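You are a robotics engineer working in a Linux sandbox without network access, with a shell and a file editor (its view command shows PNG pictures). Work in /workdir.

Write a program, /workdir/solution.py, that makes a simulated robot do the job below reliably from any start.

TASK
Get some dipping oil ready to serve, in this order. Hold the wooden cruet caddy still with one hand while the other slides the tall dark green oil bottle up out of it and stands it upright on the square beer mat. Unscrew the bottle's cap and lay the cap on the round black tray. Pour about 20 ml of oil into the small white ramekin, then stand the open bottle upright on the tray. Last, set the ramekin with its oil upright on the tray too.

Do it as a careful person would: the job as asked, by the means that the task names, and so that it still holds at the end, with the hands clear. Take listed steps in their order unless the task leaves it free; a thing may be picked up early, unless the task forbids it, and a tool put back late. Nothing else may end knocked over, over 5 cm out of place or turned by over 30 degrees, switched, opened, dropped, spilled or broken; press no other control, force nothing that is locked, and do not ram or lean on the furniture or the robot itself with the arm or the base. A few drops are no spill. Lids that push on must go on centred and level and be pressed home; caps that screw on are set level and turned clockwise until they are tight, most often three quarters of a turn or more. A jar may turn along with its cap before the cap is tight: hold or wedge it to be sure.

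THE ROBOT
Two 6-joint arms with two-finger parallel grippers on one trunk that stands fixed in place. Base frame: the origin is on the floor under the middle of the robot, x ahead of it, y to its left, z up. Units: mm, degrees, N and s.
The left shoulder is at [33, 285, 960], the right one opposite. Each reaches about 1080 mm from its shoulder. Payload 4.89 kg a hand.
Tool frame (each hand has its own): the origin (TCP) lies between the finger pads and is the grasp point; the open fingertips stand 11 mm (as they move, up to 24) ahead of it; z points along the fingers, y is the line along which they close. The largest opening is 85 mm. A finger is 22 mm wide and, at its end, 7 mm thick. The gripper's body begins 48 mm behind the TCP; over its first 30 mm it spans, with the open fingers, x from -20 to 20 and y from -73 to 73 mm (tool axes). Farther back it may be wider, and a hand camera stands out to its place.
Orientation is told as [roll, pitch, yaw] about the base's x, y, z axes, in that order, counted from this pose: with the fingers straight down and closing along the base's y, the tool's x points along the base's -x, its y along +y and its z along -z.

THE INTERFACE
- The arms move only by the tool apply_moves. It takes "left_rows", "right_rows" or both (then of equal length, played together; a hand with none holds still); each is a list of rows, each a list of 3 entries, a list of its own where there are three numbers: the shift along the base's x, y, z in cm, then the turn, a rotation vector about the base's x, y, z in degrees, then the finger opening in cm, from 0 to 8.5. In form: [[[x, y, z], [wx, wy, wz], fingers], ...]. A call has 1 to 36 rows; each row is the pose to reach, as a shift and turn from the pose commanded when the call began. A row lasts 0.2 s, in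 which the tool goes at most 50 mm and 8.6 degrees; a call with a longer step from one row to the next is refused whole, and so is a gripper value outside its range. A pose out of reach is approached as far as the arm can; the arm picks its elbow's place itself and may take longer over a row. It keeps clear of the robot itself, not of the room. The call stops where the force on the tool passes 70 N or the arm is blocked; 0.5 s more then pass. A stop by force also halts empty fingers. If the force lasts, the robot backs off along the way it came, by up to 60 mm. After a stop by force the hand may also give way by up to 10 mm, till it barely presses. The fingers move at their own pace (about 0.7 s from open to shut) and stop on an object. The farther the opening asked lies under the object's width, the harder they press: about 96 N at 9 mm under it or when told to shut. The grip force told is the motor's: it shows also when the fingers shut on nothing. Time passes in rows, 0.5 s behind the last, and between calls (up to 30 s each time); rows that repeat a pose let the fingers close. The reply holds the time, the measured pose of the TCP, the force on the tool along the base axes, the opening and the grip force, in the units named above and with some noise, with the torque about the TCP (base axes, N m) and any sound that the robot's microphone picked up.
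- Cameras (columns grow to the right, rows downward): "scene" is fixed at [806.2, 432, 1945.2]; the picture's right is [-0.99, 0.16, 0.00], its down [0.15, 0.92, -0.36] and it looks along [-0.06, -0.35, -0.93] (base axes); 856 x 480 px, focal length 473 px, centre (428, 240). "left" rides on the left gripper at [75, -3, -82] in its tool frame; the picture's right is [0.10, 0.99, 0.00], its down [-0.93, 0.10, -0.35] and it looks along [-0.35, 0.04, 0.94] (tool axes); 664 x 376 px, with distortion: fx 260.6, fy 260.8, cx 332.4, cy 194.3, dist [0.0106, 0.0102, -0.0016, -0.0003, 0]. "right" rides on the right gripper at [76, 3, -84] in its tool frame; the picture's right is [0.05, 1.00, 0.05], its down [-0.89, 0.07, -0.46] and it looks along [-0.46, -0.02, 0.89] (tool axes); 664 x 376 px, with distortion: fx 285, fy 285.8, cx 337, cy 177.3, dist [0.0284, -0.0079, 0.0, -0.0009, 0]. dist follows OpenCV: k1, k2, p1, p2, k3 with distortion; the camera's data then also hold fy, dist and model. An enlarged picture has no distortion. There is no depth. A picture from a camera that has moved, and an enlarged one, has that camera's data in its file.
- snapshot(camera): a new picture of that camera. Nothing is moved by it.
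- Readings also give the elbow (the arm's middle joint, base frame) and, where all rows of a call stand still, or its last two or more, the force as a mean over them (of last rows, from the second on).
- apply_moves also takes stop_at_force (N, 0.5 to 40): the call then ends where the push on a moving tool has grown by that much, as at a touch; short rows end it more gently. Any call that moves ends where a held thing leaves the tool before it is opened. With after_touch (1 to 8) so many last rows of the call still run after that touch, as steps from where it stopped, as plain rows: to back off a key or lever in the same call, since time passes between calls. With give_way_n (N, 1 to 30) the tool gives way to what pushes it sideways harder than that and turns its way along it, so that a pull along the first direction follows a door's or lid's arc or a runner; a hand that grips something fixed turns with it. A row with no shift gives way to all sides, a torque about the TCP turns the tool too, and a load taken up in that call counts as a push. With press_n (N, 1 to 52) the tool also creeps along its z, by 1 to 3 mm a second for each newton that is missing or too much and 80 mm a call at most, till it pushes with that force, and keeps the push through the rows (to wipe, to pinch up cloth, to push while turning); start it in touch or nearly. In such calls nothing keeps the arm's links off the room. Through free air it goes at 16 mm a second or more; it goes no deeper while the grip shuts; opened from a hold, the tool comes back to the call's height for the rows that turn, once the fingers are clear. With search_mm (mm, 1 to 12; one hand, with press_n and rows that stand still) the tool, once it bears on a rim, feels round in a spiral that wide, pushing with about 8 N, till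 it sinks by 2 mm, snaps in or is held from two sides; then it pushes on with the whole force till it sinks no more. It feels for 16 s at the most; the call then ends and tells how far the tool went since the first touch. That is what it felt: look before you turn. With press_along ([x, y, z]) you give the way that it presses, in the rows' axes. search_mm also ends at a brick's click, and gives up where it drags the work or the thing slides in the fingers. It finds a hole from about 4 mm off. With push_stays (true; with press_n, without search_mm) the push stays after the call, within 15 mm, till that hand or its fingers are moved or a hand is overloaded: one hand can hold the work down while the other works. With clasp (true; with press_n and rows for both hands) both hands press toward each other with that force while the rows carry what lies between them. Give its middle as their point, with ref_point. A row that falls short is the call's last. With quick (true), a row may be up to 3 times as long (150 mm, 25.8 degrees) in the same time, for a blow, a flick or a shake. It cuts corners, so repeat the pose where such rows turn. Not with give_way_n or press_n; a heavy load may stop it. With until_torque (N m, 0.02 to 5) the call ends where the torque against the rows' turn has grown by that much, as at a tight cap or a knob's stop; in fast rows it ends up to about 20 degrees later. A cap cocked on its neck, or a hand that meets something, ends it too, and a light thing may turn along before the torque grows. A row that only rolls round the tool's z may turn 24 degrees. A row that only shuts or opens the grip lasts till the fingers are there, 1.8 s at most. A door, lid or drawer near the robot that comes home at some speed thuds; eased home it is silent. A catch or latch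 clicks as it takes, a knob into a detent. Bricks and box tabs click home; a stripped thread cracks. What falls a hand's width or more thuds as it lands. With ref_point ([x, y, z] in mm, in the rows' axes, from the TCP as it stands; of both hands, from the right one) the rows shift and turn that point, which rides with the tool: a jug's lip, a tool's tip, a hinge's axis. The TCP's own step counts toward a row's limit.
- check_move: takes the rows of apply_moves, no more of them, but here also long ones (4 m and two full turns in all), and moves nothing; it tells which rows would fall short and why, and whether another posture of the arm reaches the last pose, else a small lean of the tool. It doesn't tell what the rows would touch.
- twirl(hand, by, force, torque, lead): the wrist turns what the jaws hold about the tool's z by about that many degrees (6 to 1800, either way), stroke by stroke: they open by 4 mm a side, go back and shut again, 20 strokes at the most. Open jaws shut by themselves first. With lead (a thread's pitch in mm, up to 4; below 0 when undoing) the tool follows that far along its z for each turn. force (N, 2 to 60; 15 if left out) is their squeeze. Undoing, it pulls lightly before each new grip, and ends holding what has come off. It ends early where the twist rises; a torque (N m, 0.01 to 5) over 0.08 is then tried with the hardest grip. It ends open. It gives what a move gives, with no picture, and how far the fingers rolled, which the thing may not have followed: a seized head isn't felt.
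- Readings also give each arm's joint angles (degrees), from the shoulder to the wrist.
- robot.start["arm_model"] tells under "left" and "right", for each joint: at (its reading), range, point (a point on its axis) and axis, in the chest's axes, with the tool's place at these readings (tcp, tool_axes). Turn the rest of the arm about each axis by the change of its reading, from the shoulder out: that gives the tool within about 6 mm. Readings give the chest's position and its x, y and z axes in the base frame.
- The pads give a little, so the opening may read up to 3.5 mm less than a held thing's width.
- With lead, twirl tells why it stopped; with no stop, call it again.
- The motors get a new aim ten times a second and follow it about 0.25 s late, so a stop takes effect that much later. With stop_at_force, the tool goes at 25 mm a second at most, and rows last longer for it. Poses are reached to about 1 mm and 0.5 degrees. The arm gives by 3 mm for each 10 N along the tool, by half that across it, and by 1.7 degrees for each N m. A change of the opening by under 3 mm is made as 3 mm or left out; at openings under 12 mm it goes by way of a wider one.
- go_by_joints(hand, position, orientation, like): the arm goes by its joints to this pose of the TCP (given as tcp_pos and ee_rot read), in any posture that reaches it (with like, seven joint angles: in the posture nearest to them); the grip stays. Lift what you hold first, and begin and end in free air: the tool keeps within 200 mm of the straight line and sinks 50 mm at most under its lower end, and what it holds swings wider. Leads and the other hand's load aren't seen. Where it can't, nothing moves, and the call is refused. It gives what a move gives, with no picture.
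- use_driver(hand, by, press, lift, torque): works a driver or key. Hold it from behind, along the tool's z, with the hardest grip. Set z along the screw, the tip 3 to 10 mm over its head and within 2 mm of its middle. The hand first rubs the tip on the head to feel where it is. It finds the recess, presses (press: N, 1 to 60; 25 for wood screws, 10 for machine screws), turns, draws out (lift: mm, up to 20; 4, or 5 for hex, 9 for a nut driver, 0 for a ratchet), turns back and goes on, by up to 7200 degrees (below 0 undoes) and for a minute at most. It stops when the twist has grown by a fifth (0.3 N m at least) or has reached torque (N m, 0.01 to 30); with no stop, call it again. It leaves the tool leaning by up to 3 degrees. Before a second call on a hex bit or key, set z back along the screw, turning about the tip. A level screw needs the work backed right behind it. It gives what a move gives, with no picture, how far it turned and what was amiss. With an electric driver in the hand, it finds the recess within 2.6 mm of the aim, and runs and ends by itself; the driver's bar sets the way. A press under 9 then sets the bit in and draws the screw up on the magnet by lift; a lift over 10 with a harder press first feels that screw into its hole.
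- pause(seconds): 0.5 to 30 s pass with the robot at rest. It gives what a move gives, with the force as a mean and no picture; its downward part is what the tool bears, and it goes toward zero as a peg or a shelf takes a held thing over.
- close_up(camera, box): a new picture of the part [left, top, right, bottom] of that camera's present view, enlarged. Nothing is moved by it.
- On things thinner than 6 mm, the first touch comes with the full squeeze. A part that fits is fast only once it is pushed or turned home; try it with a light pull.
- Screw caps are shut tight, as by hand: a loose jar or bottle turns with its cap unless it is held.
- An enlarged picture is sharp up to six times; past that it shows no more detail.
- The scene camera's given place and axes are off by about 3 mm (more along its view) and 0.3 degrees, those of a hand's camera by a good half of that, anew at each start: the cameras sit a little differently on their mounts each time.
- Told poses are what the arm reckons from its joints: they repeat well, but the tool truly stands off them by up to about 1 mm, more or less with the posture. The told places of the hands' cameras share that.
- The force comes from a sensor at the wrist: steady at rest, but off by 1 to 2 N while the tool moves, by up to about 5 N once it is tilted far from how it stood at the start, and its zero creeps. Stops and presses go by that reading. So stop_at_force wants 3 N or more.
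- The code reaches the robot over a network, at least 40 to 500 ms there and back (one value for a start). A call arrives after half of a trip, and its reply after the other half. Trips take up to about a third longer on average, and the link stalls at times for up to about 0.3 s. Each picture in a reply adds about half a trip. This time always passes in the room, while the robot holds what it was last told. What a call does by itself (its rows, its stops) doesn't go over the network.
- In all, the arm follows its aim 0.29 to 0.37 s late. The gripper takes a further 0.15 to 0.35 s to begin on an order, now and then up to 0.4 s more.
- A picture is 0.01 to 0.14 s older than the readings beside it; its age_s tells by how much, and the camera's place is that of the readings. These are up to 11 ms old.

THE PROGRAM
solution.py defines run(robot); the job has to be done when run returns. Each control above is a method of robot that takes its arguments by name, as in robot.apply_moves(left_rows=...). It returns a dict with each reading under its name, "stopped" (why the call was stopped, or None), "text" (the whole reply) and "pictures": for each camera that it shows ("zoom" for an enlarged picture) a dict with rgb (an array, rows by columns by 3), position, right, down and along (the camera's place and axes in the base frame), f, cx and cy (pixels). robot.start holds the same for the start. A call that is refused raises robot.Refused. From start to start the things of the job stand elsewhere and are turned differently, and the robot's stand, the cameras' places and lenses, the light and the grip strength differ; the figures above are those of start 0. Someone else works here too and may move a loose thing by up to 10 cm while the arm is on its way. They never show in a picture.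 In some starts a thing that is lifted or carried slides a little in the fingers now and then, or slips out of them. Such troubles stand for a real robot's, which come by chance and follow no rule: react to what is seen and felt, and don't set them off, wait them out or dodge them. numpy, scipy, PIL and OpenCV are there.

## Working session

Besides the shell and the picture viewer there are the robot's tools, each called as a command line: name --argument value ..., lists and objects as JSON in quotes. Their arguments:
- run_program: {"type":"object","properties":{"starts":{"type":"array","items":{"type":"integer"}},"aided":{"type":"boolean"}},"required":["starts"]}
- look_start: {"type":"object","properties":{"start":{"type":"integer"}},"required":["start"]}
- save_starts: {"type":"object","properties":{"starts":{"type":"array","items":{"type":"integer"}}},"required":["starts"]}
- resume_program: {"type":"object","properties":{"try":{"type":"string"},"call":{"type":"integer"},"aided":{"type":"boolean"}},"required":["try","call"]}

Start 0 reads:
time_s: 0.0
left_tcp_pos: [527.5, 190.7, 1200.7]
left_ee_rot: [0.0, 0.0, 0.1]
left_force: [0.0, 0.0, 0.0]
left_moment: [0.0, 0.0, 0.0]
left_grip_width: 85.1
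left_gripper_force: 0.0
left_joint angles: [11.3, 2.1, 0.0, 79.3, 81.4, 90.0, 11.3]
left_elbow: [73.9, 410.0, 1385.1]
right_tcp_pos: [368.6, -119.3, 1259.6]
right_ee_rot: [0.0, 0.0, 0.1]
right_force: [0.0, 0.0, 0.0]
right_moment: [0.0, 0.0, 0.0]
right_grip_width: 85.1
right_gripper_force: 0.1
right_joint angles: [26.1, -8.5, 0.0, 80.5, 71.9, 90.0, 26.0]
right_elbow: [-0.0, -442.0, 1379.9]
chest position: [0.1, 0.0, 960.3]
chest axes: [[1.0, 0.0003, 0.0], [-0.0003, 1.0, 0.0], [0.0, 0.0, 1.0]]
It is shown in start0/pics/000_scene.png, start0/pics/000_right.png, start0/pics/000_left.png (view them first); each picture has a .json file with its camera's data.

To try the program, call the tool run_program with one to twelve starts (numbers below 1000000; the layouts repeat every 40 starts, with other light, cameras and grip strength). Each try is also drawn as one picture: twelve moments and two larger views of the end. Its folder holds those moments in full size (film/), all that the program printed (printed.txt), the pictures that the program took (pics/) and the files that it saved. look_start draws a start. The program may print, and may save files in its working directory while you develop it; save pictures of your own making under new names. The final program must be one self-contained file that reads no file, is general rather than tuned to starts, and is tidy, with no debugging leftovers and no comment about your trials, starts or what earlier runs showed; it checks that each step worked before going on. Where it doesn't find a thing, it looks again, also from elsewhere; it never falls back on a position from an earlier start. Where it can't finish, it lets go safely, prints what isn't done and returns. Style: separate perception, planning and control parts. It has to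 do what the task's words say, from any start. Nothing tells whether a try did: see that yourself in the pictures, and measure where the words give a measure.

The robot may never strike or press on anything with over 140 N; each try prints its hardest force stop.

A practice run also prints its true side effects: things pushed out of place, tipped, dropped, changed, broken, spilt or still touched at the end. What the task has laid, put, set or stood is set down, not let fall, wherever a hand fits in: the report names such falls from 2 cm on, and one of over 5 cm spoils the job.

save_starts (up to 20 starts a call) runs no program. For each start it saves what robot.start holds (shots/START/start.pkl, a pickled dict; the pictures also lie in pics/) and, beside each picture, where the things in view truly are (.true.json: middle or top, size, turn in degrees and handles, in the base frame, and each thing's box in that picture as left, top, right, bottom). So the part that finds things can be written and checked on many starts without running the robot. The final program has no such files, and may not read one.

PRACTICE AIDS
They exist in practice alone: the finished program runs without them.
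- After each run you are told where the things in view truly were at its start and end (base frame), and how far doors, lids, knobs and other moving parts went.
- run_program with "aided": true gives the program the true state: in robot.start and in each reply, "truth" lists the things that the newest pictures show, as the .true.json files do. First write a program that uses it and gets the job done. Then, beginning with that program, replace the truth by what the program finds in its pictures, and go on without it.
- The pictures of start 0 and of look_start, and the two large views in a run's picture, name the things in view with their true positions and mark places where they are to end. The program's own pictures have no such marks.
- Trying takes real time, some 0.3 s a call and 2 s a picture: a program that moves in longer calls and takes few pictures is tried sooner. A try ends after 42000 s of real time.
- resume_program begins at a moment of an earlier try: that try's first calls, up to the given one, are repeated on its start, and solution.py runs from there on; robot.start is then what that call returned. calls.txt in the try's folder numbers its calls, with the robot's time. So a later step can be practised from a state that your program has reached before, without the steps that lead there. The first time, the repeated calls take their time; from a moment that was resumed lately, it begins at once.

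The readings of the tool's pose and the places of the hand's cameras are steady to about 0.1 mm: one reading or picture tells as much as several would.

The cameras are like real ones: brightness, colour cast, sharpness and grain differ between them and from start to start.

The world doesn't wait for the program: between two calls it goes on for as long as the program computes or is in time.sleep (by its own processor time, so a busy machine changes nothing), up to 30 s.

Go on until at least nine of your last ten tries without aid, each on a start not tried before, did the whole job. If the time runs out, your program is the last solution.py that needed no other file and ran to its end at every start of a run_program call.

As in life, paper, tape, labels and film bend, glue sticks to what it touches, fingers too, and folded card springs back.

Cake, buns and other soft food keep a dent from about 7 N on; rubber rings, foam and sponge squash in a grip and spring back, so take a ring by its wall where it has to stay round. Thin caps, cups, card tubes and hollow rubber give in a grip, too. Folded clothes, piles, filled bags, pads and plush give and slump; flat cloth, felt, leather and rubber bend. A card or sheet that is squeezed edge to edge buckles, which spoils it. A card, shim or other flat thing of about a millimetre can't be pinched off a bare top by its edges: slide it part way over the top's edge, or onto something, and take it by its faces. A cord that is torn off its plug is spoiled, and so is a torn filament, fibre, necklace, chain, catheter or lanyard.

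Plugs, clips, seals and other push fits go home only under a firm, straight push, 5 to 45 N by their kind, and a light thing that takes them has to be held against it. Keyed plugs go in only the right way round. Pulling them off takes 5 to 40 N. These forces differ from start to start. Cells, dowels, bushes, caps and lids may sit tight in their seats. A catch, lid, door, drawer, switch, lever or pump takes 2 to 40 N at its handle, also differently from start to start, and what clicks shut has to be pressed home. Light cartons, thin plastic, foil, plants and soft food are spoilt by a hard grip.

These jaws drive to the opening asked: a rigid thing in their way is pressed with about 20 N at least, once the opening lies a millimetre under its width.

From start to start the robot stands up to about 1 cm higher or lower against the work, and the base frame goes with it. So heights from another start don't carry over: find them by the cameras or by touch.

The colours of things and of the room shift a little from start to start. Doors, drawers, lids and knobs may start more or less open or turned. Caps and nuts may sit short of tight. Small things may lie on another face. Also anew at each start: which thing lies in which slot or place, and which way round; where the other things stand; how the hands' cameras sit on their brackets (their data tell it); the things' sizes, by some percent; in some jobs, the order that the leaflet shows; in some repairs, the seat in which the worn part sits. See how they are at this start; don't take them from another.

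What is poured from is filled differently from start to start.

```bash
cd /workdir; ls -laR . | head -50; cat start0/pics/*.json; nproc; free -g; python3 -V; python3 -c "import cv2, scipy, numpy; print(cv2.__version__, scipy.__version__, numpy.__version__)"
```

```text
.:
total 16
drwxr-xr-x  4 agent agent 4096 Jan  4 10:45 .
drwxr-xr-x 22 root  root  4096 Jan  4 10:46 ..
drwxr-xr-x  2 agent agent 4096 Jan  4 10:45 pics
drwxr-xr-x  3 agent agent 4096 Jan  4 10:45 start0

./pics:
total 8
drwxr-xr-x 2 agent agent 4096 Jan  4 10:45 .
drwxr-xr-x 4 agent agent 4096 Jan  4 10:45 ..

./start0:
total 12
drwxr-xr-x 3 agent agent 4096 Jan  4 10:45 .
drwxr-xr-x 4 agent agent 4096 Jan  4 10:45 ..
drwxr-xr-x 2 agent agent 4096 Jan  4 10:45 pics

./start0/pics:
total 1172
drwxr-xr-x 2 agent agent   4096 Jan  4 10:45 .
drwxr-xr-x 3 agent agent   4096 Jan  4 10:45 ..
-rw-r--r-- 1 agent agent    274 Jan  1  1970 000_left.json
-rw-r--r-- 1 agent agent 319172 Jan  1  1970 000_left.png
-rw-r--r-- 1 agent agent    275 Jan  1  1970 000_right.json
-rw-r--r-- 1 agent agent 307348 Jan  1  1970 000_right.png
-rw-r--r-- 1 agent agent    195 Jan  1  1970 000_scene.json
-rw-r--r-- 1 agent agent 546040 Jan  1  1970 000_scene.png
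{"position": [452.1, 188.0, 1283.2], "right": [-0.1047, 0.9946, 0.0005], "down": [0.9317, 0.0978, 0.3499], "along": [0.3478, 0.037, -0.9368], "f": 260.6, "cx": 332.4, "cy": 194.3, "fy": 260.8, "dist": [0.0106, 0.0102, -0.0016, -0.0003, 0], "model": "radial", "age_s": 0.028}{"position": [292.5, -116.3, 1344.0], "right": [-0.0536, 0.9974, -0.0469], "down": [0.8856, 0.0693, 0.4592], "along": [0.4613, -0.0169, -0.8871], "f": 285.0, "cx": 337.0, "cy": 177.3, "fy": 285.8, "dist": [0.0284, -0.0079, 0.0, -0.0009, 0], "model": "radial", "age_s": 0.046}{"position": [806.2, 432.0, 1945.2], "right": [-0.9865, 0.1636, 0.0], "down": [0.1528, 0.921, -0.3585], "along": [-0.0587, -0.3536, -0.9335], "f": 472.9, "cx": 428.0, "cy": 240.0, "age_s": 0.091}2
               total        used        free      shared  buff/cache   available
Mem:               3           0           3           0           0           3
Swap:              0           0           0
Python 3.13.15
4.12.0 1.16.1 2.3.5
```

View /workdir/start0/pics/000_scene.png

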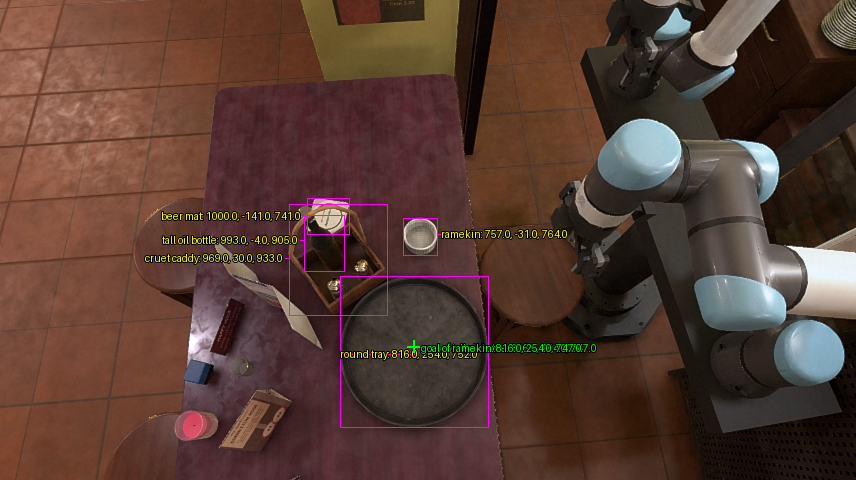

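View /workdir/start0/pics/000_right.png

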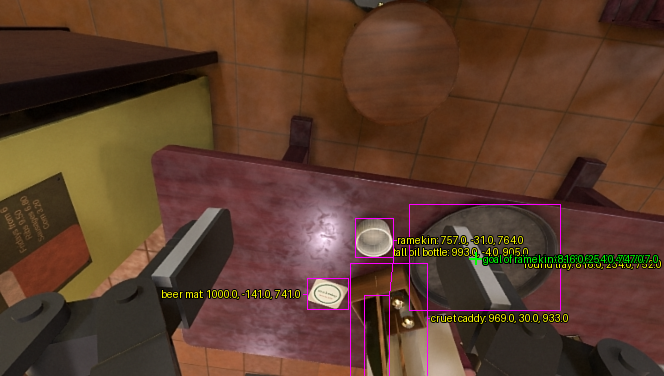

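View /workdir/start0/pics/000_left.png

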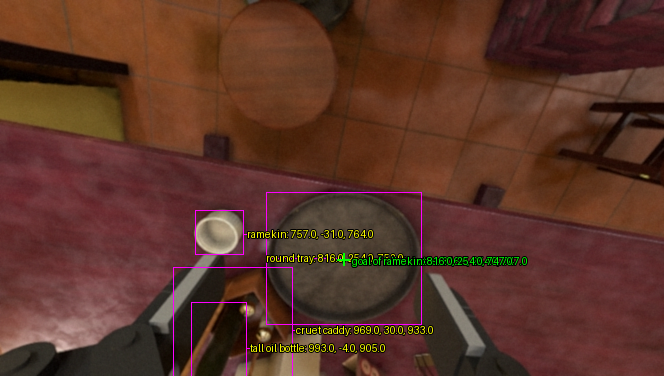

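save_starts --starts '[0,1,2,3,4,5,6,7,8,9,10,11,12,13,14,15,16,17,18,19]'

```text
shots/0: start.pkl, pics/000_scene.true.json, pics/000_right.true.json, pics/000_left.true.json
shots/1: start.pkl, pics/000_scene.true.json, pics/000_right.true.json, pics/000_left.true.json
shots/2: start.pkl, pics/000_scene.true.json, pics/000_right.true.json, pics/000_left.true.json
shots/3: start.pkl, pics/000_scene.true.json, pics/000_right.true.json, pics/000_left.true.json
shots/4: start.pkl, pics/000_scene.true.json, pics/000_right.true.json, pics/000_left.true.json
shots/5: start.pkl, pics/000_scene.true.json, pics/000_right.true.json, pics/000_left.true.json
shots/6: start.pkl, pics/000_scene.true.json, pics/000_right.true.json, pics/000_left.true.json
shots/7: start.pkl, pics/000_scene.true.json, pics/000_right.true.json, pics/000_left.true.json
shots/8: start.pkl, pics/000_scene.true.json, pics/000_right.true.json, pics/000_left.true.json
shots/9: start.pkl, pics/000_scene.true.json, pics/000_right.true.json, pics/000_left.true.json
shots/10: start.pkl, pics/000_scene.true.json, pics/000_right.true.json, pics/000_left.true.json
shots/11: start.pkl, pics/000_scene.true.json, pics/000_right.true.json, pics/000_left.true.json
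shots/12: start.pkl, pics/000_scene.true.json, pics/000_right.true.json, pics/000_left.true.json
shots/13: start.pkl, pics/000_scene.true.json, pics/000_right.true.json, pics/000_left.true.json
shots/14: start.pkl, pics/000_scene.true.json, pics/000_right.true.json, pics/000_left.true.json
shots/15: start.pkl, pics/000_scene.true.json, pics/000_right.true.json, pics/000_left.true.json
shots/16: start.pkl, pics/000_scene.true.json, pics/000_right.true.json, pics/000_left.true.json
shots/17: start.pkl, pics/000_scene.true.json, pics/000_right.true.json, pics/000_left.true.json
shots/18: start.pkl, pics/000_scene.true.json, pics/000_right.true.json, pics/000_left.true.json
shots/19: start.pkl, pics/000_scene.true.json, pics/000_right.true.json, pics/000_left.true.json
```

```bash
cd /workdir; ls shots/0 shots/0/pics; cat shots/0/pics/000_scene.true.json; echo; cat shots/1/pics/000_scene.true.json; python3 -c "
import pickle
d=pickle.load(open('shots/0/start.pkl','rb'))
for k,v in d.items():
    if k=='pictures':
        for c,p in v.items(): print(c,{a:(b if a!='rgb' else b.shape) for a,b in p.items()})
    else: print(k,':',v)
"
```

```text
shots/0:
pics
start.pkl

shots/0/pics:
000_left.json
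000_left.png
000_left.true.json
000_right.json
000_right.png
000_right.true.json
000_scene.json
000_scene.png
000_scene.true.json
{"time_s": 0.0, "things": [{"name": "cruet caddy", "centre": [969.0, 30.0, 933.0], "size": [160.0, 171.0, 385.0], "yaw": 118.0, "tilt": 0, "foot_top_z": [741.0, 1126.0], "box": [289, 204, 387, 315]}, {"name": "tall oil bottle", "centre": [993.0, -4.0, 905.0], "size": [54.0, 54.0, 313.0], "yaw": -82.0, "tilt": 0, "foot_top_z": [749.0, 1062.0], "box": [304, 215, 344, 271]}, {"name": "beer mat", "centre": [1000.0, -141.0, 741.0], "size": [100.0, 100.0, 2.0], "yaw": 72.0, "tilt": 0, "foot_top_z": [741.0, 742.0], "box": [307, 198, 349, 234]}, {"name": "round tray", "centre": [816.0, 254.0, 752.0], "size": [364.0, 364.0, 23.0], "yaw": 74.0, "tilt": 0, "foot_top_z": [741.0, 764.0], "box": [340, 276, 488, 427]}, {"name": "ramekin", "centre": [757.0, -31.0, 764.0], "size": [90.0, 88.0, 46.0], "yaw": -16.0, "tilt": 0, "foot_top_z": [741.0, 787.0], "box": [403, 218, 437, 255]}]}
{"time_s": 0.0, "things": [{"name": "cruet caddy", "centre": [1033.0, -6.0, 945.0], "size": [160.0, 171.0, 385.0], "yaw": 76.0, "tilt": 0, "foot_top_z": [752.0, 1138.0], "box": [272, 258, 368, 347]}, {"name": "tall oil bottle", "centre": [1022.0, -34.0, 917.0], "size": [54.0, 54.0, 313.0], "yaw": 64.0, "tilt": 0, "foot_top_z": [760.0, 1073.0], "box": [304, 263, 344, 311]}, {"name": "beer mat", "centre": [889.0, -210.0, 753.0], "size": [100.0, 100.0, 2.0], "yaw": -170.0, "tilt": 0, "foot_top_z": [752.0, 754.0], "box": [336, 214, 379, 253]}, {"name": "round tray", "centre": [806.0, 303.0, 765.0], "size": [374.0, 374.0, 25.0], "yaw": 107.0, "tilt": 0, "foot_top_z": [752.0, 778.0], "box": [384, 310, 532, 465]}, {"name": "ramekin", "centre": [726.0, -241.0, 775.0], "size": [90.0, 88.0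, 46.0], "yaw": 74.0, "tilt": 0, "foot_top_z": [752.0, 798.0], "box": [387, 185, 417, 217]}]}stopped : None
text : time_s: 0.0
left_tcp_pos: [527.5, 190.7, 1200.7]
left_ee_rot: [0.0, 0.0, 0.1]
left_force: [0.0, 0.0, 0.0]
left_moment: [0.0, 0.0, 0.0]
left_grip_width: 85.1
left_gripper_force: 0.0
left_joint angles: [11.3, 2.1, 0.0, 79.3, 81.4, 90.0, 11.3]
left_elbow: [73.9, 410.0, 1385.1]
right_tcp_pos: [368.6, -119.3, 1259.6]
right_ee_rot: [0.0, 0.0, 0.1]
right_force: [0.0, 0.0, 0.0]
right_moment: [0.0, 0.0, 0.0]
right_grip_width: 85.1
right_gripper_force: 0.1
right_joint angles: [26.1, -8.5, 0.0, 80.5, 71.9, 90.0, 26.0]
right_elbow: [-0.0, -442.0, 1379.9]
chest position: [0.1, 0.0, 960.3]
chest axes: [[1.0, 0.0003, 0.0], [-0.0003, 1.0, 0.0], [0.0, 0.0, 1.0]]
time_s : 0.0
left_tcp_pos : [527.5, 190.7, 1200.7]
left_ee_rot : [0.0, 0.0, 0.1]
left_force : [0.0, 0.0, 0.0]
left_moment : [0.0, 0.0, 0.0]
left_grip_width : 85.1
left_gripper_force : 0.0
left_joint angles : [11.3, 2.1, 0.0, 79.3, 81.4, 90.0, 11.3]
left_elbow : [73.9, 410.0, 1385.1]
right_tcp_pos : [368.6, -119.3, 1259.6]
right_ee_rot : [0.0, 0.0, 0.1]
right_force : [0.0, 0.0, 0.0]
right_moment : [0.0, 0.0, 0.0]
right_grip_width : 85.1
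right_gripper_force : 0.1
right_joint angles : [26.1, -8.5, 0.0, 80.5, 71.9, 90.0, 26.0]
right_elbow : [-0.0, -442.0, 1379.9]
chest position : [0.1, 0.0, 960.3]
chest axes : [[1.0, 0.0003, 0.0], [-0.0003, 1.0, 0.0], [0.0, 0.0, 1.0]]
scene {'position': array([ 806.2,  432. , 1945.2]), 'right': array([-0.9865,  0.1636,  0.    ]), 'down': array([ 0.1528,  0.921 , -0.3585]), 'along': array([-0.0587, -0.3536, -0.9335]), 'f': 472.9, 'cx': 428.0, 'cy': 240.0, 'age_s': 0.091, 'rgb': (480, 856, 3)}
right {'position': array([ 292.5, -116.3, 1344. ]), 'right': array([-0.0536,  0.9974, -0.0469]), 'down': array([0.8856, 0.0693, 0.4592]), 'along': array([ 0.4613, -0.0169, -0.8871]), 'f': 285.0, 'cx': 337.0, 'cy': 177.3, 'fy': 285.8, 'dist': array([ 0.0284, -0.0079,  0.    , -0.0009,  0.    ]), 'model': 'radial', 'age_s': 0.046, 'rgb': (376, 664, 3)}
left {'position': array([ 452.1,  188. , 1283.2]), 'right': array([-1.047e-01,  9.946e-01,  5.000e-04]), 'down': array([0.9317, 0.0978, 0.3499]), 'along': array([ 0.3478,  0.037 , -0.9368]), 'f': 260.6, 'cx': 332.4, 'cy': 194.3, 'fy': 260.8, 'dist': array([ 0.0106,  0.0102, -0.0016, -0.0003,  0.    ]), 'model': 'radial', 'age_s': 0.028, 'rgb': (376, 664, 3)}
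arm_model : {'left': {'at': [11.26, 2.13, 0.0, 79.35, 81.44, 90.02, 11.33], 'range': [[-170.0, 170.0], [-95.0, 112.0], [0.0, 0.0], [2.0, 164.0], [-66.0, 273.0], [-170.0, 170.0], [-175.0, 175.0]], 'point': [[60.0, 420.0, 0.0], [33.1, 284.7, 0.0], [33.1, 284.7, 0.0], [74.1, 410.1, 424.7], [454.3, 334.4, 482.8], [429.5, 209.8, 482.8], [527.6, 190.4, 382.8]], 'axis': [[0.0, 0.0, -1.0], [0.1952, 0.9808, 0.0], [0.0, 0.0, 0.0], [0.1952, 0.9808, 0.0], [-0.1952, -0.9808, 0.0], [0.9808, -0.1952, -0.0005], [0.0005, -0.0005, 1.0]], 'slides': [False, False, False, False, False, False, False], 'tcp': [527.5, 190.4, 240.7], 'tool_axes': [[-1.0, -0.0014, 0.0005], [-0.0014, 1.0, 0.0005], [-0.0005, 0.0005, -1.0]]}, 'right': {'at': [26.11, -8.55, 0.0, 80.48, 71.92, 89.96, 26.04], 'range': [[-170.0, 170.0], [-95.0, 112.0], [0.0, 0.0], [2.0, 164.0], [-66.0, 273.0], [-170.0, 170.0], [-175.0, 175.0]], 'point': [[60.0, -420.0, 0.0], [-0.7, -296.1, 0.0], [-0.7, -296.1, 0.0], [0.2, -441.5, 420.3], [334.8, -277.5, 541.9], [278.9, -163.4, 541.9], [368.7, -119.4, 441.8]], 'axis': [[0.0, 0.0, 1.0], [-0.4401, 0.8979, 0.0], [0.0, 0.0, 0.0], [-0.4401, 0.8979, 0.0], [0.4401, -0.8979, 0.0], [-0.8979, -0.4401, 0.0002], [-0.0005, 0.0006, -1.0]], 'slides': [False, False, False, False, False, False, False], 'tcp': [368.6, -119.3, 299.8], 'tool_axes': [[-1.0, -0.0013, 0.0005], [-0.0013, 1.0, 0.0006], [-0.0005, 0.0006, -1.0]]}}
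```

```bash
cd /workdir; python3 -c "
import json,pickle
for s in range(20):
    t=json.load(open(f'shots/{s}/pics/000_scene.true.json'))['things']
    d=pickle.load(open(f'shots/{s}/start.pkl','rb'))
    print(s, 'cam',d['pictures']['scene']['position'], d['pictures']['scene']['f'],'L',d['left_tcp_pos'],d['left_ee_rot'],'R',d['right_tcp_pos'],d['chest position'])
    for o in t: print('    ',o['name'],o['centre'],o['size'],o['yaw'],o['foot_top_z'])
"
python3 -c "
from PIL import Image
for k in range(5):
    im=Image.new('RGB',(856*2,480*2))
    for i in range(4):
        im.paste(Image.open(f'/workdir/shots/{k*4+i}/pics/000_scene.png'),((i%2)*856,(i//2)*480))
    im.save(f'/tmp/m{k}.png')
"
```

```text
0 cam [ 806.2  432.  1945.2] 472.9 L [527.5, 190.7, 1200.7] [0.0, 0.0, 0.1] R [368.6, -119.3, 1259.6] [0.1, 0.0, 960.3]
     cruet caddy [969.0, 30.0, 933.0] [160.0, 171.0, 385.0] 118.0 [741.0, 1126.0]
     tall oil bottle [993.0, -4.0, 905.0] [54.0, 54.0, 313.0] -82.0 [749.0, 1062.0]
     beer mat [1000.0, -141.0, 741.0] [100.0, 100.0, 2.0] 72.0 [741.0, 742.0]
     round tray [816.0, 254.0, 752.0] [364.0, 364.0, 23.0] 74.0 [741.0, 764.0]
     ramekin [757.0, -31.0, 764.0] [90.0, 88.0, 46.0] -16.0 [741.0, 787.0]
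1 cam [ 932.6  403.6 1935.6] 437.5 L [436.2, 185.9, 1227.6] [0.1, 0.1, 0.1] R [492.6, -268.1, 1237.3] [0.0, -0.0, 960.1]
     cruet caddy [1033.0, -6.0, 945.0] [160.0, 171.0, 385.0] 76.0 [752.0, 1138.0]
     tall oil bottle [1022.0, -34.0, 917.0] [54.0, 54.0, 313.0] 64.0 [760.0, 1073.0]
     beer mat [889.0, -210.0, 753.0] [100.0, 100.0, 2.0] -170.0 [752.0, 754.0]
     round tray [806.0, 303.0, 765.0] [374.0, 374.0, 25.0] 107.0 [752.0, 778.0]
     ramekin [726.0, -241.0, 775.0] [90.0, 88.0, 46.0] 74.0 [752.0, 798.0]
2 cam [ 778.6  435.6 2031.2] 463.4 L [443.7, 167.9, 1254.4] [0.0, -0.1, 0.0] R [372.2, -110.1, 1249.8] [-0.1, 0.3, 960.0]
     cruet caddy [943.0, 56.0, 928.0] [160.0, 171.0, 385.0] 110.0 [736.0, 1121.0]
     tall oil bottle [949.0, 12.0, 900.0] [54.0, 54.0, 313.0] -59.0 [744.0, 1057.0]
     beer mat [954.0, -306.0, 737.0] [100.0, 100.0, 2.0] 167.0 [736.0, 738.0]
     round tray [808.0, 413.0, 748.0] [333.0, 333.0, 24.0] -85.0 [736.0, 760.0]
     ramekin [698.0, -228.0, 759.0] [90.0, 88.0, 46.0] -99.0 [736.0, 782.0]
3 cam [ 621.6  380.5 2044.6] 457.9 L [501.8, 250.5, 1233.9] [0.0, 0.0, 0.0] R [379.4, -82.4, 1292.2] [-0.0, 0.1, 960.0]
     cruet caddy [949.0, 20.0, 937.0] [160.0, 171.0, 385.0] -85.0 [744.0, 1129.0]
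     tall oil bottle [955.0, 62.0, 908.0] [54.0, 54.0, 313.0] 170.0 [752.0, 1065.0]
     beer mat [913.0, -195.0, 745.0] [100.0, 100.0, 2.0] 9.0 [744.0, 746.0]
     round tray [745.0, 470.0, 756.0] [333.0, 333.0, 25.0] -162.0 [744.0, 769.0]
     ramekin [754.0, 35.0, 767.0] [90.0, 88.0, 46.0] 90.0 [744.0, 790.0]
4 cam [ 667.5  123.2 1954.3] 391.8 L [476.0, 295.8, 1262.2] [0.0, 0.0, 0.0] R [383.0, -59.9, 1213.0] [0.1, -0.0, 960.0]
     cruet caddy [956.0, 185.0, 933.0] [160.0, 171.0, 385.0] 124.0 [740.0, 1125.0]
     tall oil bottle [970.0, 151.0, 905.0] [54.0, 54.0, 313.0] 136.0 [748.0, 1061.0]
     beer mat [1002.0, 27.0, 741.0] [100.0, 100.0, 2.0] -166.0 [740.0, 742.0]
     round tray [807.0, 426.0, 751.0] [343.0, 343.0, 23.0] 94.0 [740.0, 763.0]
     ramekin [812.0, -128.0, 763.0] [90.0, 88.0, 46.0] -105.0 [740.0, 786.0]
5 cam [ 726.5 -141.8 2034.5] 478.0 L [363.7, 135.7, 1278.4] [0.0, 0.0, 0.1] R [512.7, -227.8, 1196.7] [-0.1, 0.2, 959.9]
     cruet caddy [1021.0, -64.0, 934.0] [160.0, 171.0, 385.0] -19.0 [742.0, 1127.0]
     tall oil bottle [987.0, -38.0, 906.0] [54.0, 54.0, 313.0] -106.0 [750.0, 1063.0]
     beer mat [858.0, -209.0, 742.0] [100.0, 100.0, 2.0] -34.0 [742.0, 743.0]
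     round tray [799.0, 355.0, 753.0] [344.0, 344.0, 22.0] 123.0 [742.0, 764.0]
     ramekin [857.0, -369.0, 765.0] [90.0, 88.0, 46.0] 55.0 [742.0, 788.0]
6 cam [ 720.3  348.7 2054.4] 435.0 L [362.9, 138.3, 1260.0] [-0.1, 0.0, 0.0] R [369.2, -118.3, 1272.8] [0.0, -0.0, 959.9]
     cruet caddy [818.0, -5.0, 928.0] [160.0, 171.0, 385.0] -113.0 [736.0, 1121.0]
     tall oil bottle [840.0, 28.0, 900.0] [54.0, 54.0, 313.0] 161.0 [744.0, 1057.0]
     beer mat [1018.0, -222.0, 737.0] [100.0, 100.0, 2.0] -52.0 [736.0, 738.0]
     round tray [861.0, 348.0, 747.0] [371.0, 371.0, 23.0] -86.0 [736.0, 759.0]
     ramekin [802.0, -227.0, 759.0] [90.0, 88.0, 46.0] -97.0 [736.0, 782.0]
7 cam [ 848.3  294.5 2287.6] 659.4 L [368.0, 125.2, 1257.2] [0.1, 0.0, 0.0] R [518.9, -213.6, 1218.6] [0.0, 0.0, 960.1]
     cruet caddy [951.0, 21.0, 934.0] [160.0, 171.0, 385.0] 7.0 [741.0, 1127.0]
     tall oil bottle [921.0, 23.0, 906.0] [54.0, 54.0, 313.0] -89.0 [749.0, 1062.0]
     beer mat [696.0, -52.0, 742.0] [100.0, 100.0, 2.0] 160.0 [741.0, 743.0]
     round tray [775.0, 330.0, 753.0] [346.0, 346.0, 22.0] -169.0 [741.0, 764.0]
     ramekin [689.0, -264.0, 764.0] [90.0, 88.0, 46.0] -139.0 [741.0, 787.0]
8 cam [1012.6  571.2 2040.9] 491.7 L [446.5, 397.2, 1207.0] [0.0, 0.0, 0.0] R [387.2, 4.2, 1215.0] [-0.2, 0.1, 960.0]
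     cruet caddy [878.0, 213.0, 929.0] [160.0, 171.0, 385.0] 11.0 [736.0, 1121.0]
     tall oil bottle [845.0, 209.0, 901.0] [54.0, 54.0, 313.0] -85.0 [744.0, 1057.0]
     beer mat [909.0, -186.0, 737.0] [100.0, 100.0, 2.0] 112.0 [736.0, 738.0]
     round tray [758.0, 740.0, 749.0] [327.0, 327.0, 26.0] -177.0 [736.0, 762.0]
     ramekin [638.0, 204.0, 759.0] [90.0, 88.0, 46.0] 29.0 [736.0, 782.0]
9 cam [ 937.  -115.7 2016.2] 372.7 L [449.8, 334.4, 1233.3] [0.0, 0.0, -0.1] R [379.5, -80.6, 1263.6] [-0.2, 0.0, 959.9]
     cruet caddy [846.0, 193.0, 940.0] [160.0, 171.0, 385.0] 35.0 [747.0, 1132.0]
     tall oil bottle [815.0, 160.0, 911.0] [54.0, 54.0, 313.0] 119.0 [755.0, 1068.0]
     beer mat [674.0, 312.0, 748.0] [100.0, 100.0, 2.0] -174.0 [747.0, 749.0]
     round tray [961.0, -175.0, 759.0] [334.0, 334.0, 24.0] 3.0 [747.0, 770.0]
     ramekin [1118.0, 301.0, 770.0] [90.0, 88.0, 46.0] 22.0 [747.0, 793.0]
     lid [815.0, 160.0, 1060.0] [28.0, 28.0, 22.0] 119.0 [1049.0, 1071.0]Traceback (most recent call last):
  File "<string>", line 7, in <module>
    for o in t: print('    ',o['name'],o['centre'],o['size'],o['yaw'],o['foot_top_z'])
                                                   ~^^^^^^^^
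KeyError: 'size'
```

View /tmp/m0.png

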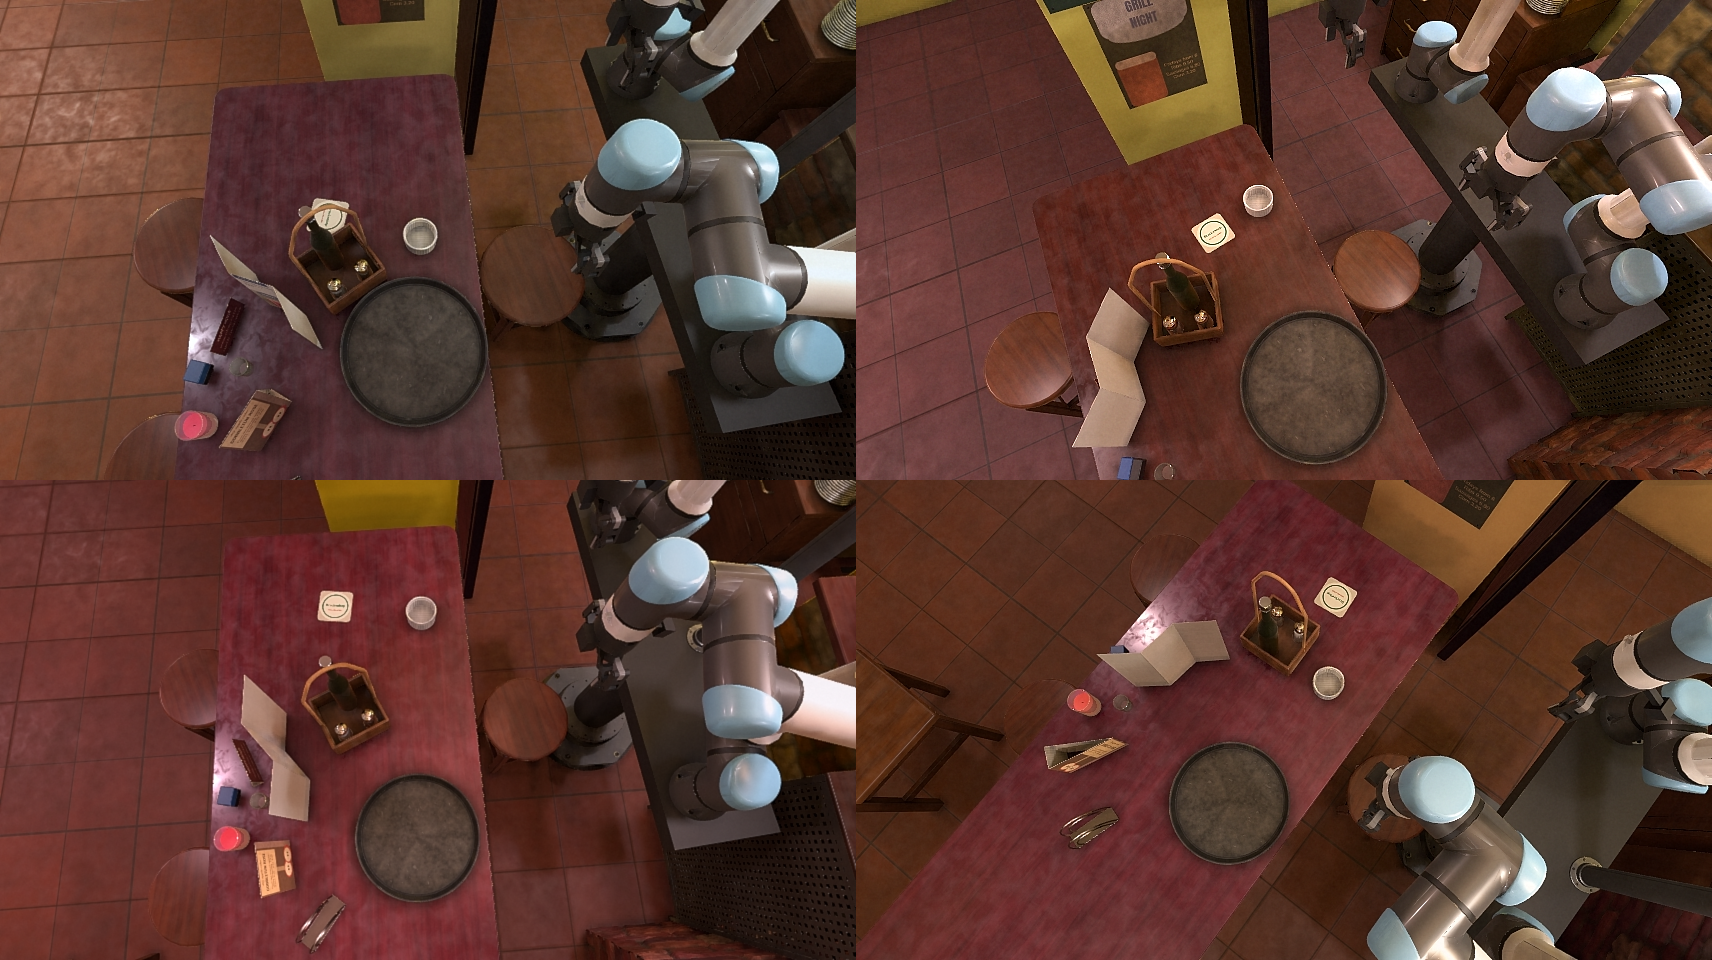

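```bash
cd /workdir; python3 -c "
import json,pickle
print(open('shots/9/pics/000_scene.true.json').read())
for s in range(10,20):
    t=json.load(open(f'shots/{s}/pics/000_scene.true.json'))['things']
    d=pickle.load(open(f'shots/{s}/start.pkl','rb'))
    print(s, 'cam',d['pictures']['scene']['position'], d['pictures']['scene']['f'],'L',d['left_tcp_pos'],'R',d['right_tcp_pos'])
    print('    ',' | '.join(f\"{o['name'].split()[-1]} {[int(x) for x in o['centre']]} {o.get('size') if o['name'] in ('round tray','lid') else ''} {o.get('yaw')}\" for o in t if 'centre' in o))
"

```

```text
{"time_s": 0.0, "things": [{"name": "cruet caddy", "centre": [846.0, 193.0, 940.0], "size": [160.0, 171.0, 385.0], "yaw": 35.0, "tilt": 0, "foot_top_z": [747.0, 1132.0], "box": [453, 198, 514, 276]}, {"name": "tall oil bottle", "centre": [815.0, 160.0, 911.0], "size": [54.0, 54.0, 313.0], "yaw": 119.0, "tilt": 0, "foot_top_z": [755.0, 1068.0], "box": [461, 223, 484, 252]}, {"name": "beer mat", "centre": [674.0, 312.0, 748.0], "size": [100.0, 100.0, 2.0], "yaw": -174.0, "tilt": 0, "foot_top_z": [747.0, 749.0], "box": [456, 172, 494, 207]}, {"name": "round tray", "centre": [961.0, -175.0, 759.0], "size": [334.0, 334.0, 24.0], "yaw": 3.0, "tilt": 0, "foot_top_z": [747.0, 770.0], "box": [368, 291, 471, 398]}, {"name": "ramekin", "centre": [1118.0, 301.0, 770.0], "size": [90.0, 88.0, 46.0], "yaw": 22.0, "tilt": 0, "foot_top_z": [747.0, 793.0], "box": [546, 272, 577, 300]}, {"name": "lid", "centre": [815.0, 160.0, 1060.0], "size": [28.0, 28.0, 22.0], "yaw": 119.0, "tilt": 0, "foot_top_z": [1049.0, 1071.0], "box": [474, 215, 486, 227]}, {"name": "menu left panel", "centre": [576.0, 87.0, 893.0], "moves": "turns", "axis": [0.0, 0.0, -1.0], "pivot": [588.0, 37.0, 747.0], "now": 41.0, "shut_open":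 [172.0, 0.0], "box": [392, 162, 418, 218]}]}
10 cam [ 837.3 -119.3 1936.7] 465.7 L [438.0, 181.8, 1243.7] R [515.0, -222.6, 1208.5]
     caddy [983, 5, 933]  91.0 | bottle [986, -39, 904]  -92.0 | mat [1027, -164, 741]  -68.0 | tray [829, 255, 751] [327.0, 327.0, 23.0] 74.0 | ramekin [653, -340, 763]  -87.0
11 cam [ 976.5  219.1 2077.7] 511.6 L [412.8, 234.3, 1276.1] R [374.8, -100.6, 1297.9]
     caddy [903, 101, 936]  -90.0 | bottle [893, 141, 908]  125.0 | mat [993, -172, 744]  -133.0 | tray [788, 476, 755] [376.0, 376.0, 24.0] 177.0 | ramekin [674, 149, 766]  167.0
12 cam [ 812.2  -78.2 1964.6] 511.0 L [548.0, 299.3, 1201.5] R [429.7, -198.7, 1262.5]
     caddy [926, 7, 930]  174.0 | bottle [965, 6, 902]  119.0 | mat [972, -183, 738]  -107.0 | tray [770, 345, 750] [365.0, 365.0, 25.0] 90.0 | ramekin [690, -255, 761]  -60.0
13 cam [ 878.6  257.5 2049.8] 539.4 L [359.0, 145.0, 1264.3] R [492.1, -268.9, 1224.8]
     caddy [961, 42, 933]  105.0 | bottle [980, 8, 905]  10.0 | mat [1009, -362, 741]  -4.0 | tray [791, 278, 753] [336.0, 336.0, 25.0] 71.0 | ramekin [786, -140, 763]  -171.0
14 cam [ 591.3  459.7 2018.7] 514.0 L [388.2, 272.7, 1284.8] R [449.5, -149.9, 1229.6]
     caddy [773, 76, 929]  161.0 | bottle [808, 73, 900]  124.0 | mat [904, -240, 737]  -35.0 | tray [837, 427, 748] [331.0, 331.0, 25.0] -20.0 | ramekin [971, 29, 759]  114.0
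15 cam [ 658.4  280.5 2106.6] 376.7 L [555.6, 303.2, 1212.6] R [353.0, -160.8, 1305.8]
     caddy [943, 53, 942]  111.0 | bottle [969, 15, 914]  -5.0 | mat [735, -397, 751]  -158.0 | tray [817, 459, 762] [336.0, 336.0, 24.0] -21.0 | ramekin [759, -212, 773]  -56.0
16 cam [ 591.1  308.5 2126.9] 407.3 L [337.2, 192.2, 1299.7] R [458.0, -123.3, 1221.6]
     caddy [826, 109, 932]  74.0 | bottle [819, 73, 904]  173.0 | mat [943, -231, 740]  87.0 | tray [720, 547, 752] [339.0, 339.0, 25.0] -169.0 | ramekin [652, 56, 762]  -138.0 | lid [819, 73, 1053] [28.0, 28.0, 22.0] 173.0
17 cam [ 847.4  257.6 2077. ] 499.4 L [506.0, 241.6, 1216.0] R [427.2, -206.2, 1259.5]
     caddy [909, 0, 931]  153.0 | bottle [944, -32, 902]  -107.0 | mat [955, -360, 739]  34.0 | tray [753, 408, 751] [377.0, 377.0, 25.0] -91.0 | ramekin [817, -208, 761]  30.0
18 cam [ 891.4  396.1 1996.8] 441.5 L [509.8, 233.8, 1222.3] R [449.3, -151.8, 1201.4]
     caddy [1012, 30, 937]  13.0 | bottle [979, 17, 909]  103.0 | mat [1082, -174, 745]  -176.0 | tray [796, 405, 757] [369.0, 369.0, 25.0] -131.0 | ramekin [818, -230, 767]  126.0
19 cam [ 897.4  -75.4 2088.7] 423.2 L [406.5, 244.5, 1287.7] R [462.9, -103.3, 1210.5]
     caddy [938, 214, 946]  -16.0 | bottle [900, 217, 918]  -150.0 | mat [888, -283, 754]  -102.0 | tray [748, 593, 766] [359.0, 359.0, 25.0] -20.0 | ramekin [734, -211, 776]  31.0
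```

View /tmp/m1.png

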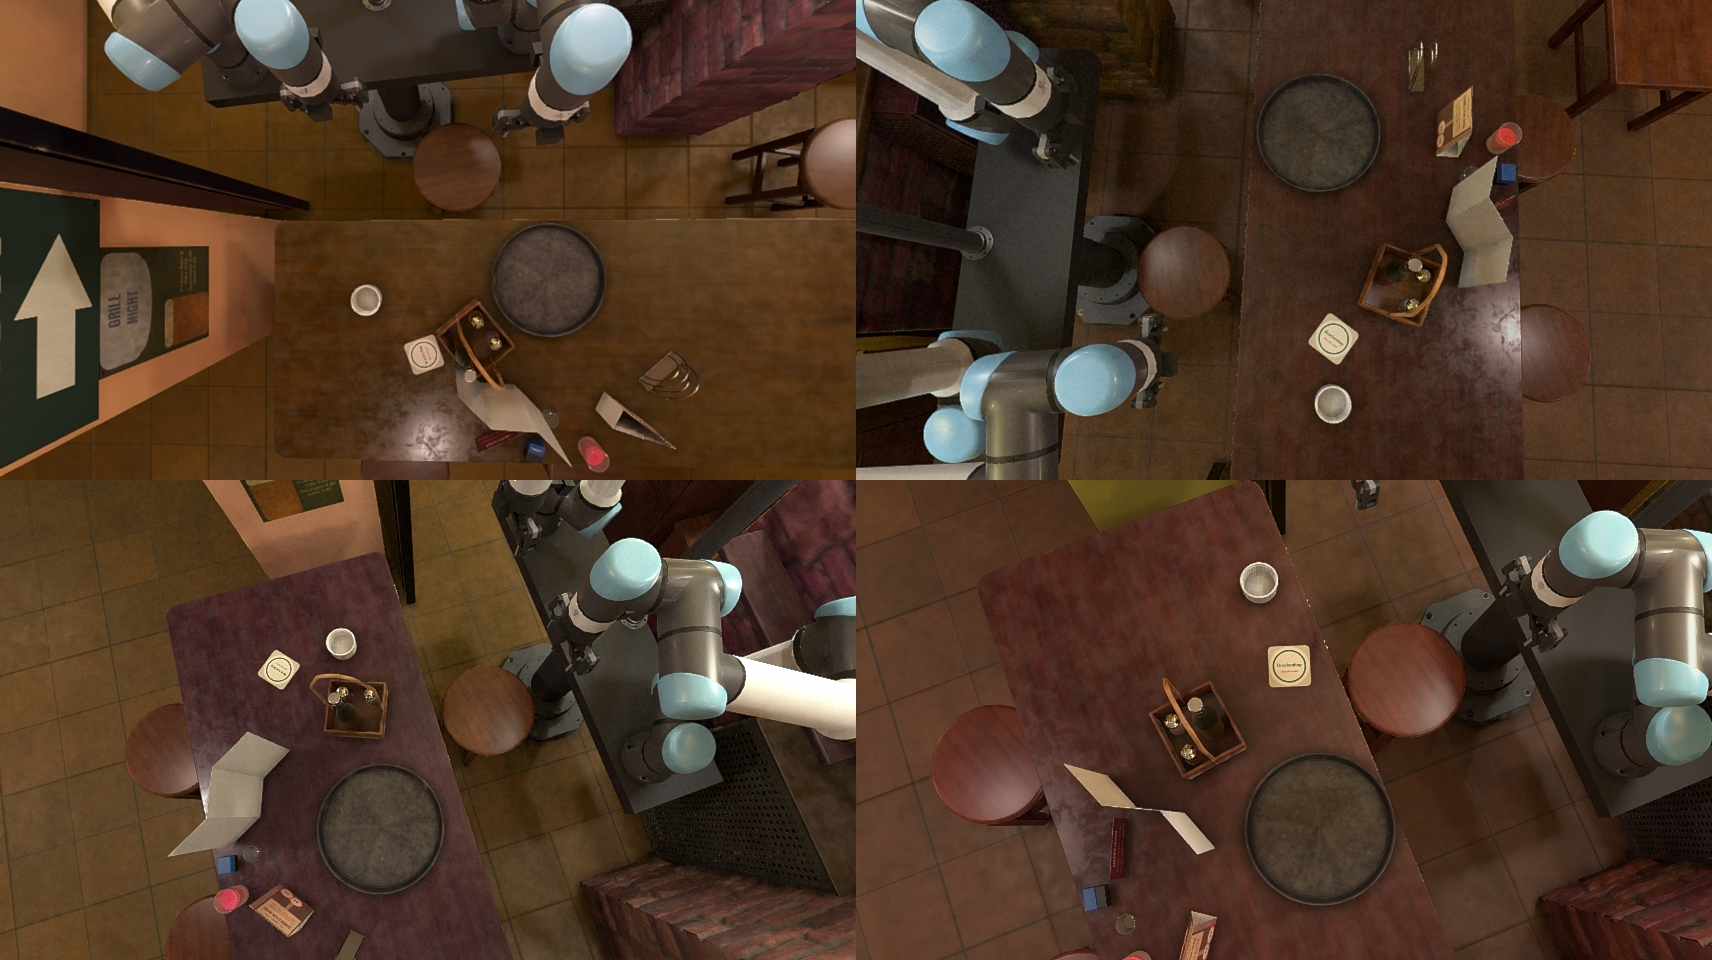

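View /tmp/m2.png

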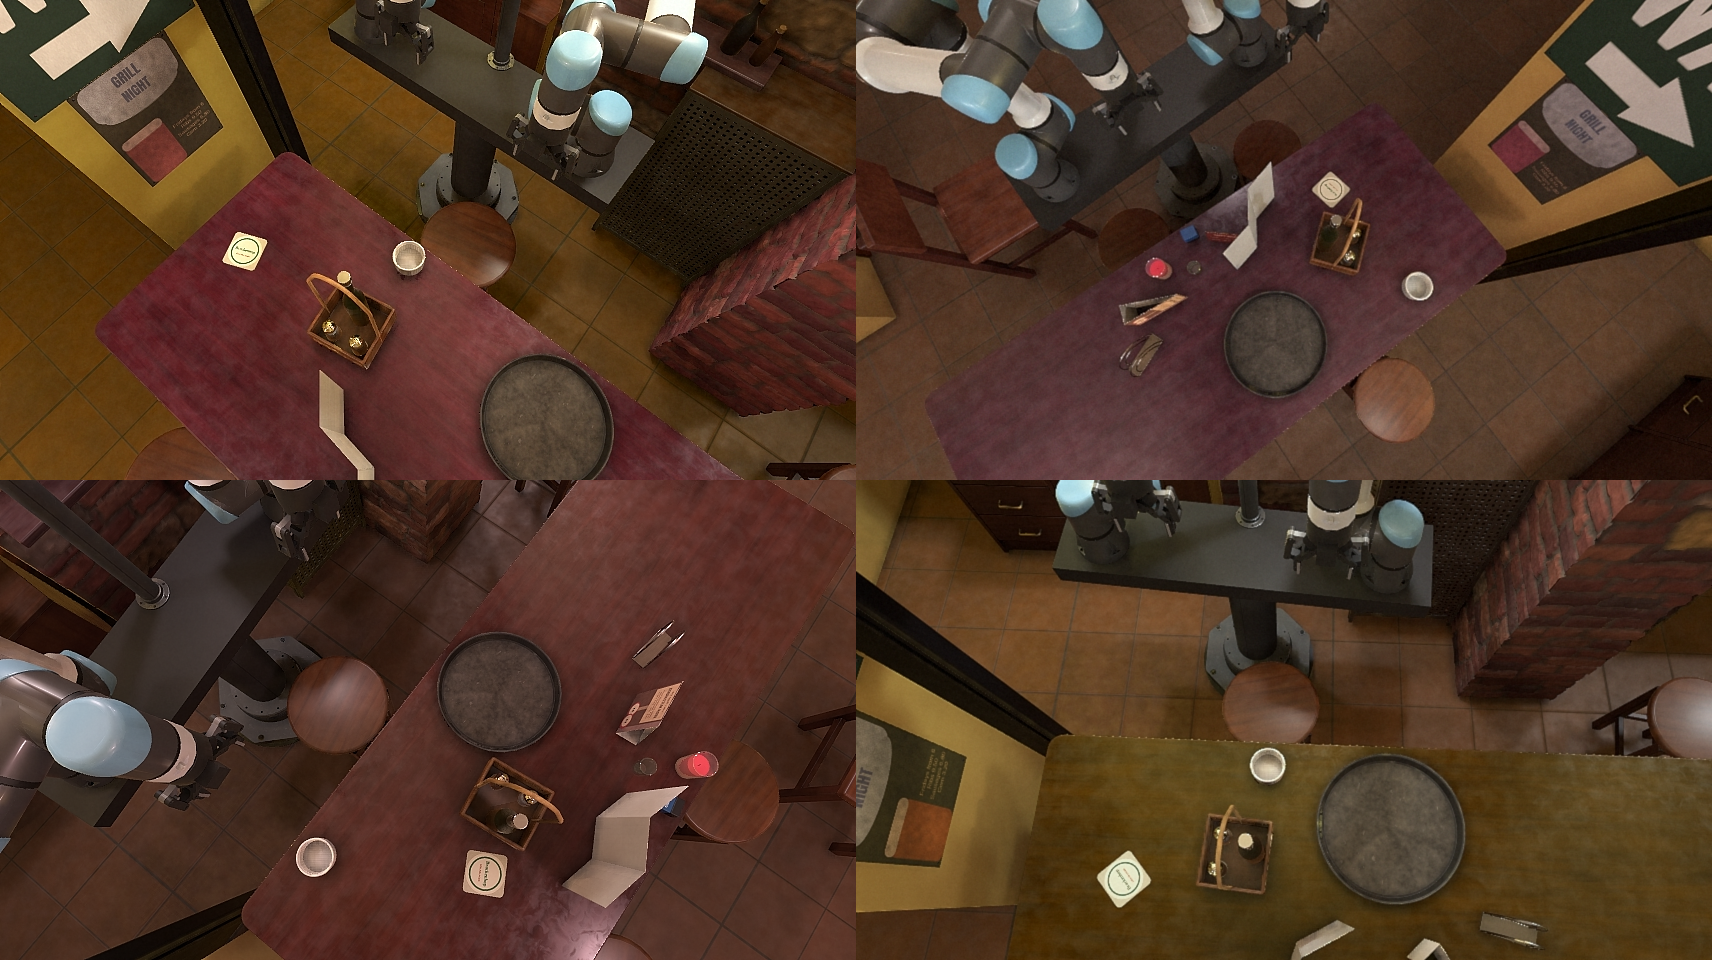

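save_starts --starts '[20,21,22,23,24,25,26,27,28,29,30,31,32,33,34,35,36,37,38,39]'

```text
shots/20: start.pkl, pics/000_scene.true.json, pics/000_right.true.json, pics/000_left.true.json
shots/21: start.pkl, pics/000_scene.true.json, pics/000_right.true.json, pics/000_left.true.json
shots/22: start.pkl, pics/000_scene.true.json, pics/000_right.true.json, pics/000_left.true.json
shots/23: start.pkl, pics/000_scene.true.json, pics/000_right.true.json, pics/000_left.true.json
shots/24: start.pkl, pics/000_scene.true.json, pics/000_right.true.json, pics/000_left.true.json
shots/25: start.pkl, pics/000_scene.true.json, pics/000_right.true.json, pics/000_left.true.json
shots/26: start.pkl, pics/000_scene.true.json, pics/000_right.true.json, pics/000_left.true.json
shots/27: start.pkl, pics/000_scene.true.json, pics/000_right.true.json, pics/000_left.true.json
shots/28: start.pkl, pics/000_scene.true.json, pics/000_right.true.json, pics/000_left.true.json
shots/29: start.pkl, pics/000_scene.true.json, pics/000_right.true.json, pics/000_left.true.json
shots/30: start.pkl, pics/000_scene.true.json, pics/000_right.true.json, pics/000_left.true.json
shots/31: start.pkl, pics/000_scene.true.json, pics/000_right.true.json, pics/000_left.true.json
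shots/32: start.pkl, pics/000_scene.true.json, pics/000_right.true.json, pics/000_left.true.json
shots/33: start.pkl, pics/000_scene.true.json, pics/000_right.true.json, pics/000_left.true.json
shots/34: start.pkl, pics/000_scene.true.json, pics/000_right.true.json, pics/000_left.true.json
shots/35: start.pkl, pics/000_scene.true.json, pics/000_right.true.json, pics/000_left.true.json
shots/36: start.pkl, pics/000_scene.true.json, pics/000_right.true.json, pics/000_left.true.json
shots/37: start.pkl, pics/000_scene.true.json, pics/000_right.true.json, pics/000_left.true.json
shots/38: start.pkl, pics/000_scene.true.json, pics/000_right.true.json, pics/000_left.true.json
shots/39: start.pkl, pics/000_scene.true.json, pics/000_right.true.json, pics/000_left.true.json
```

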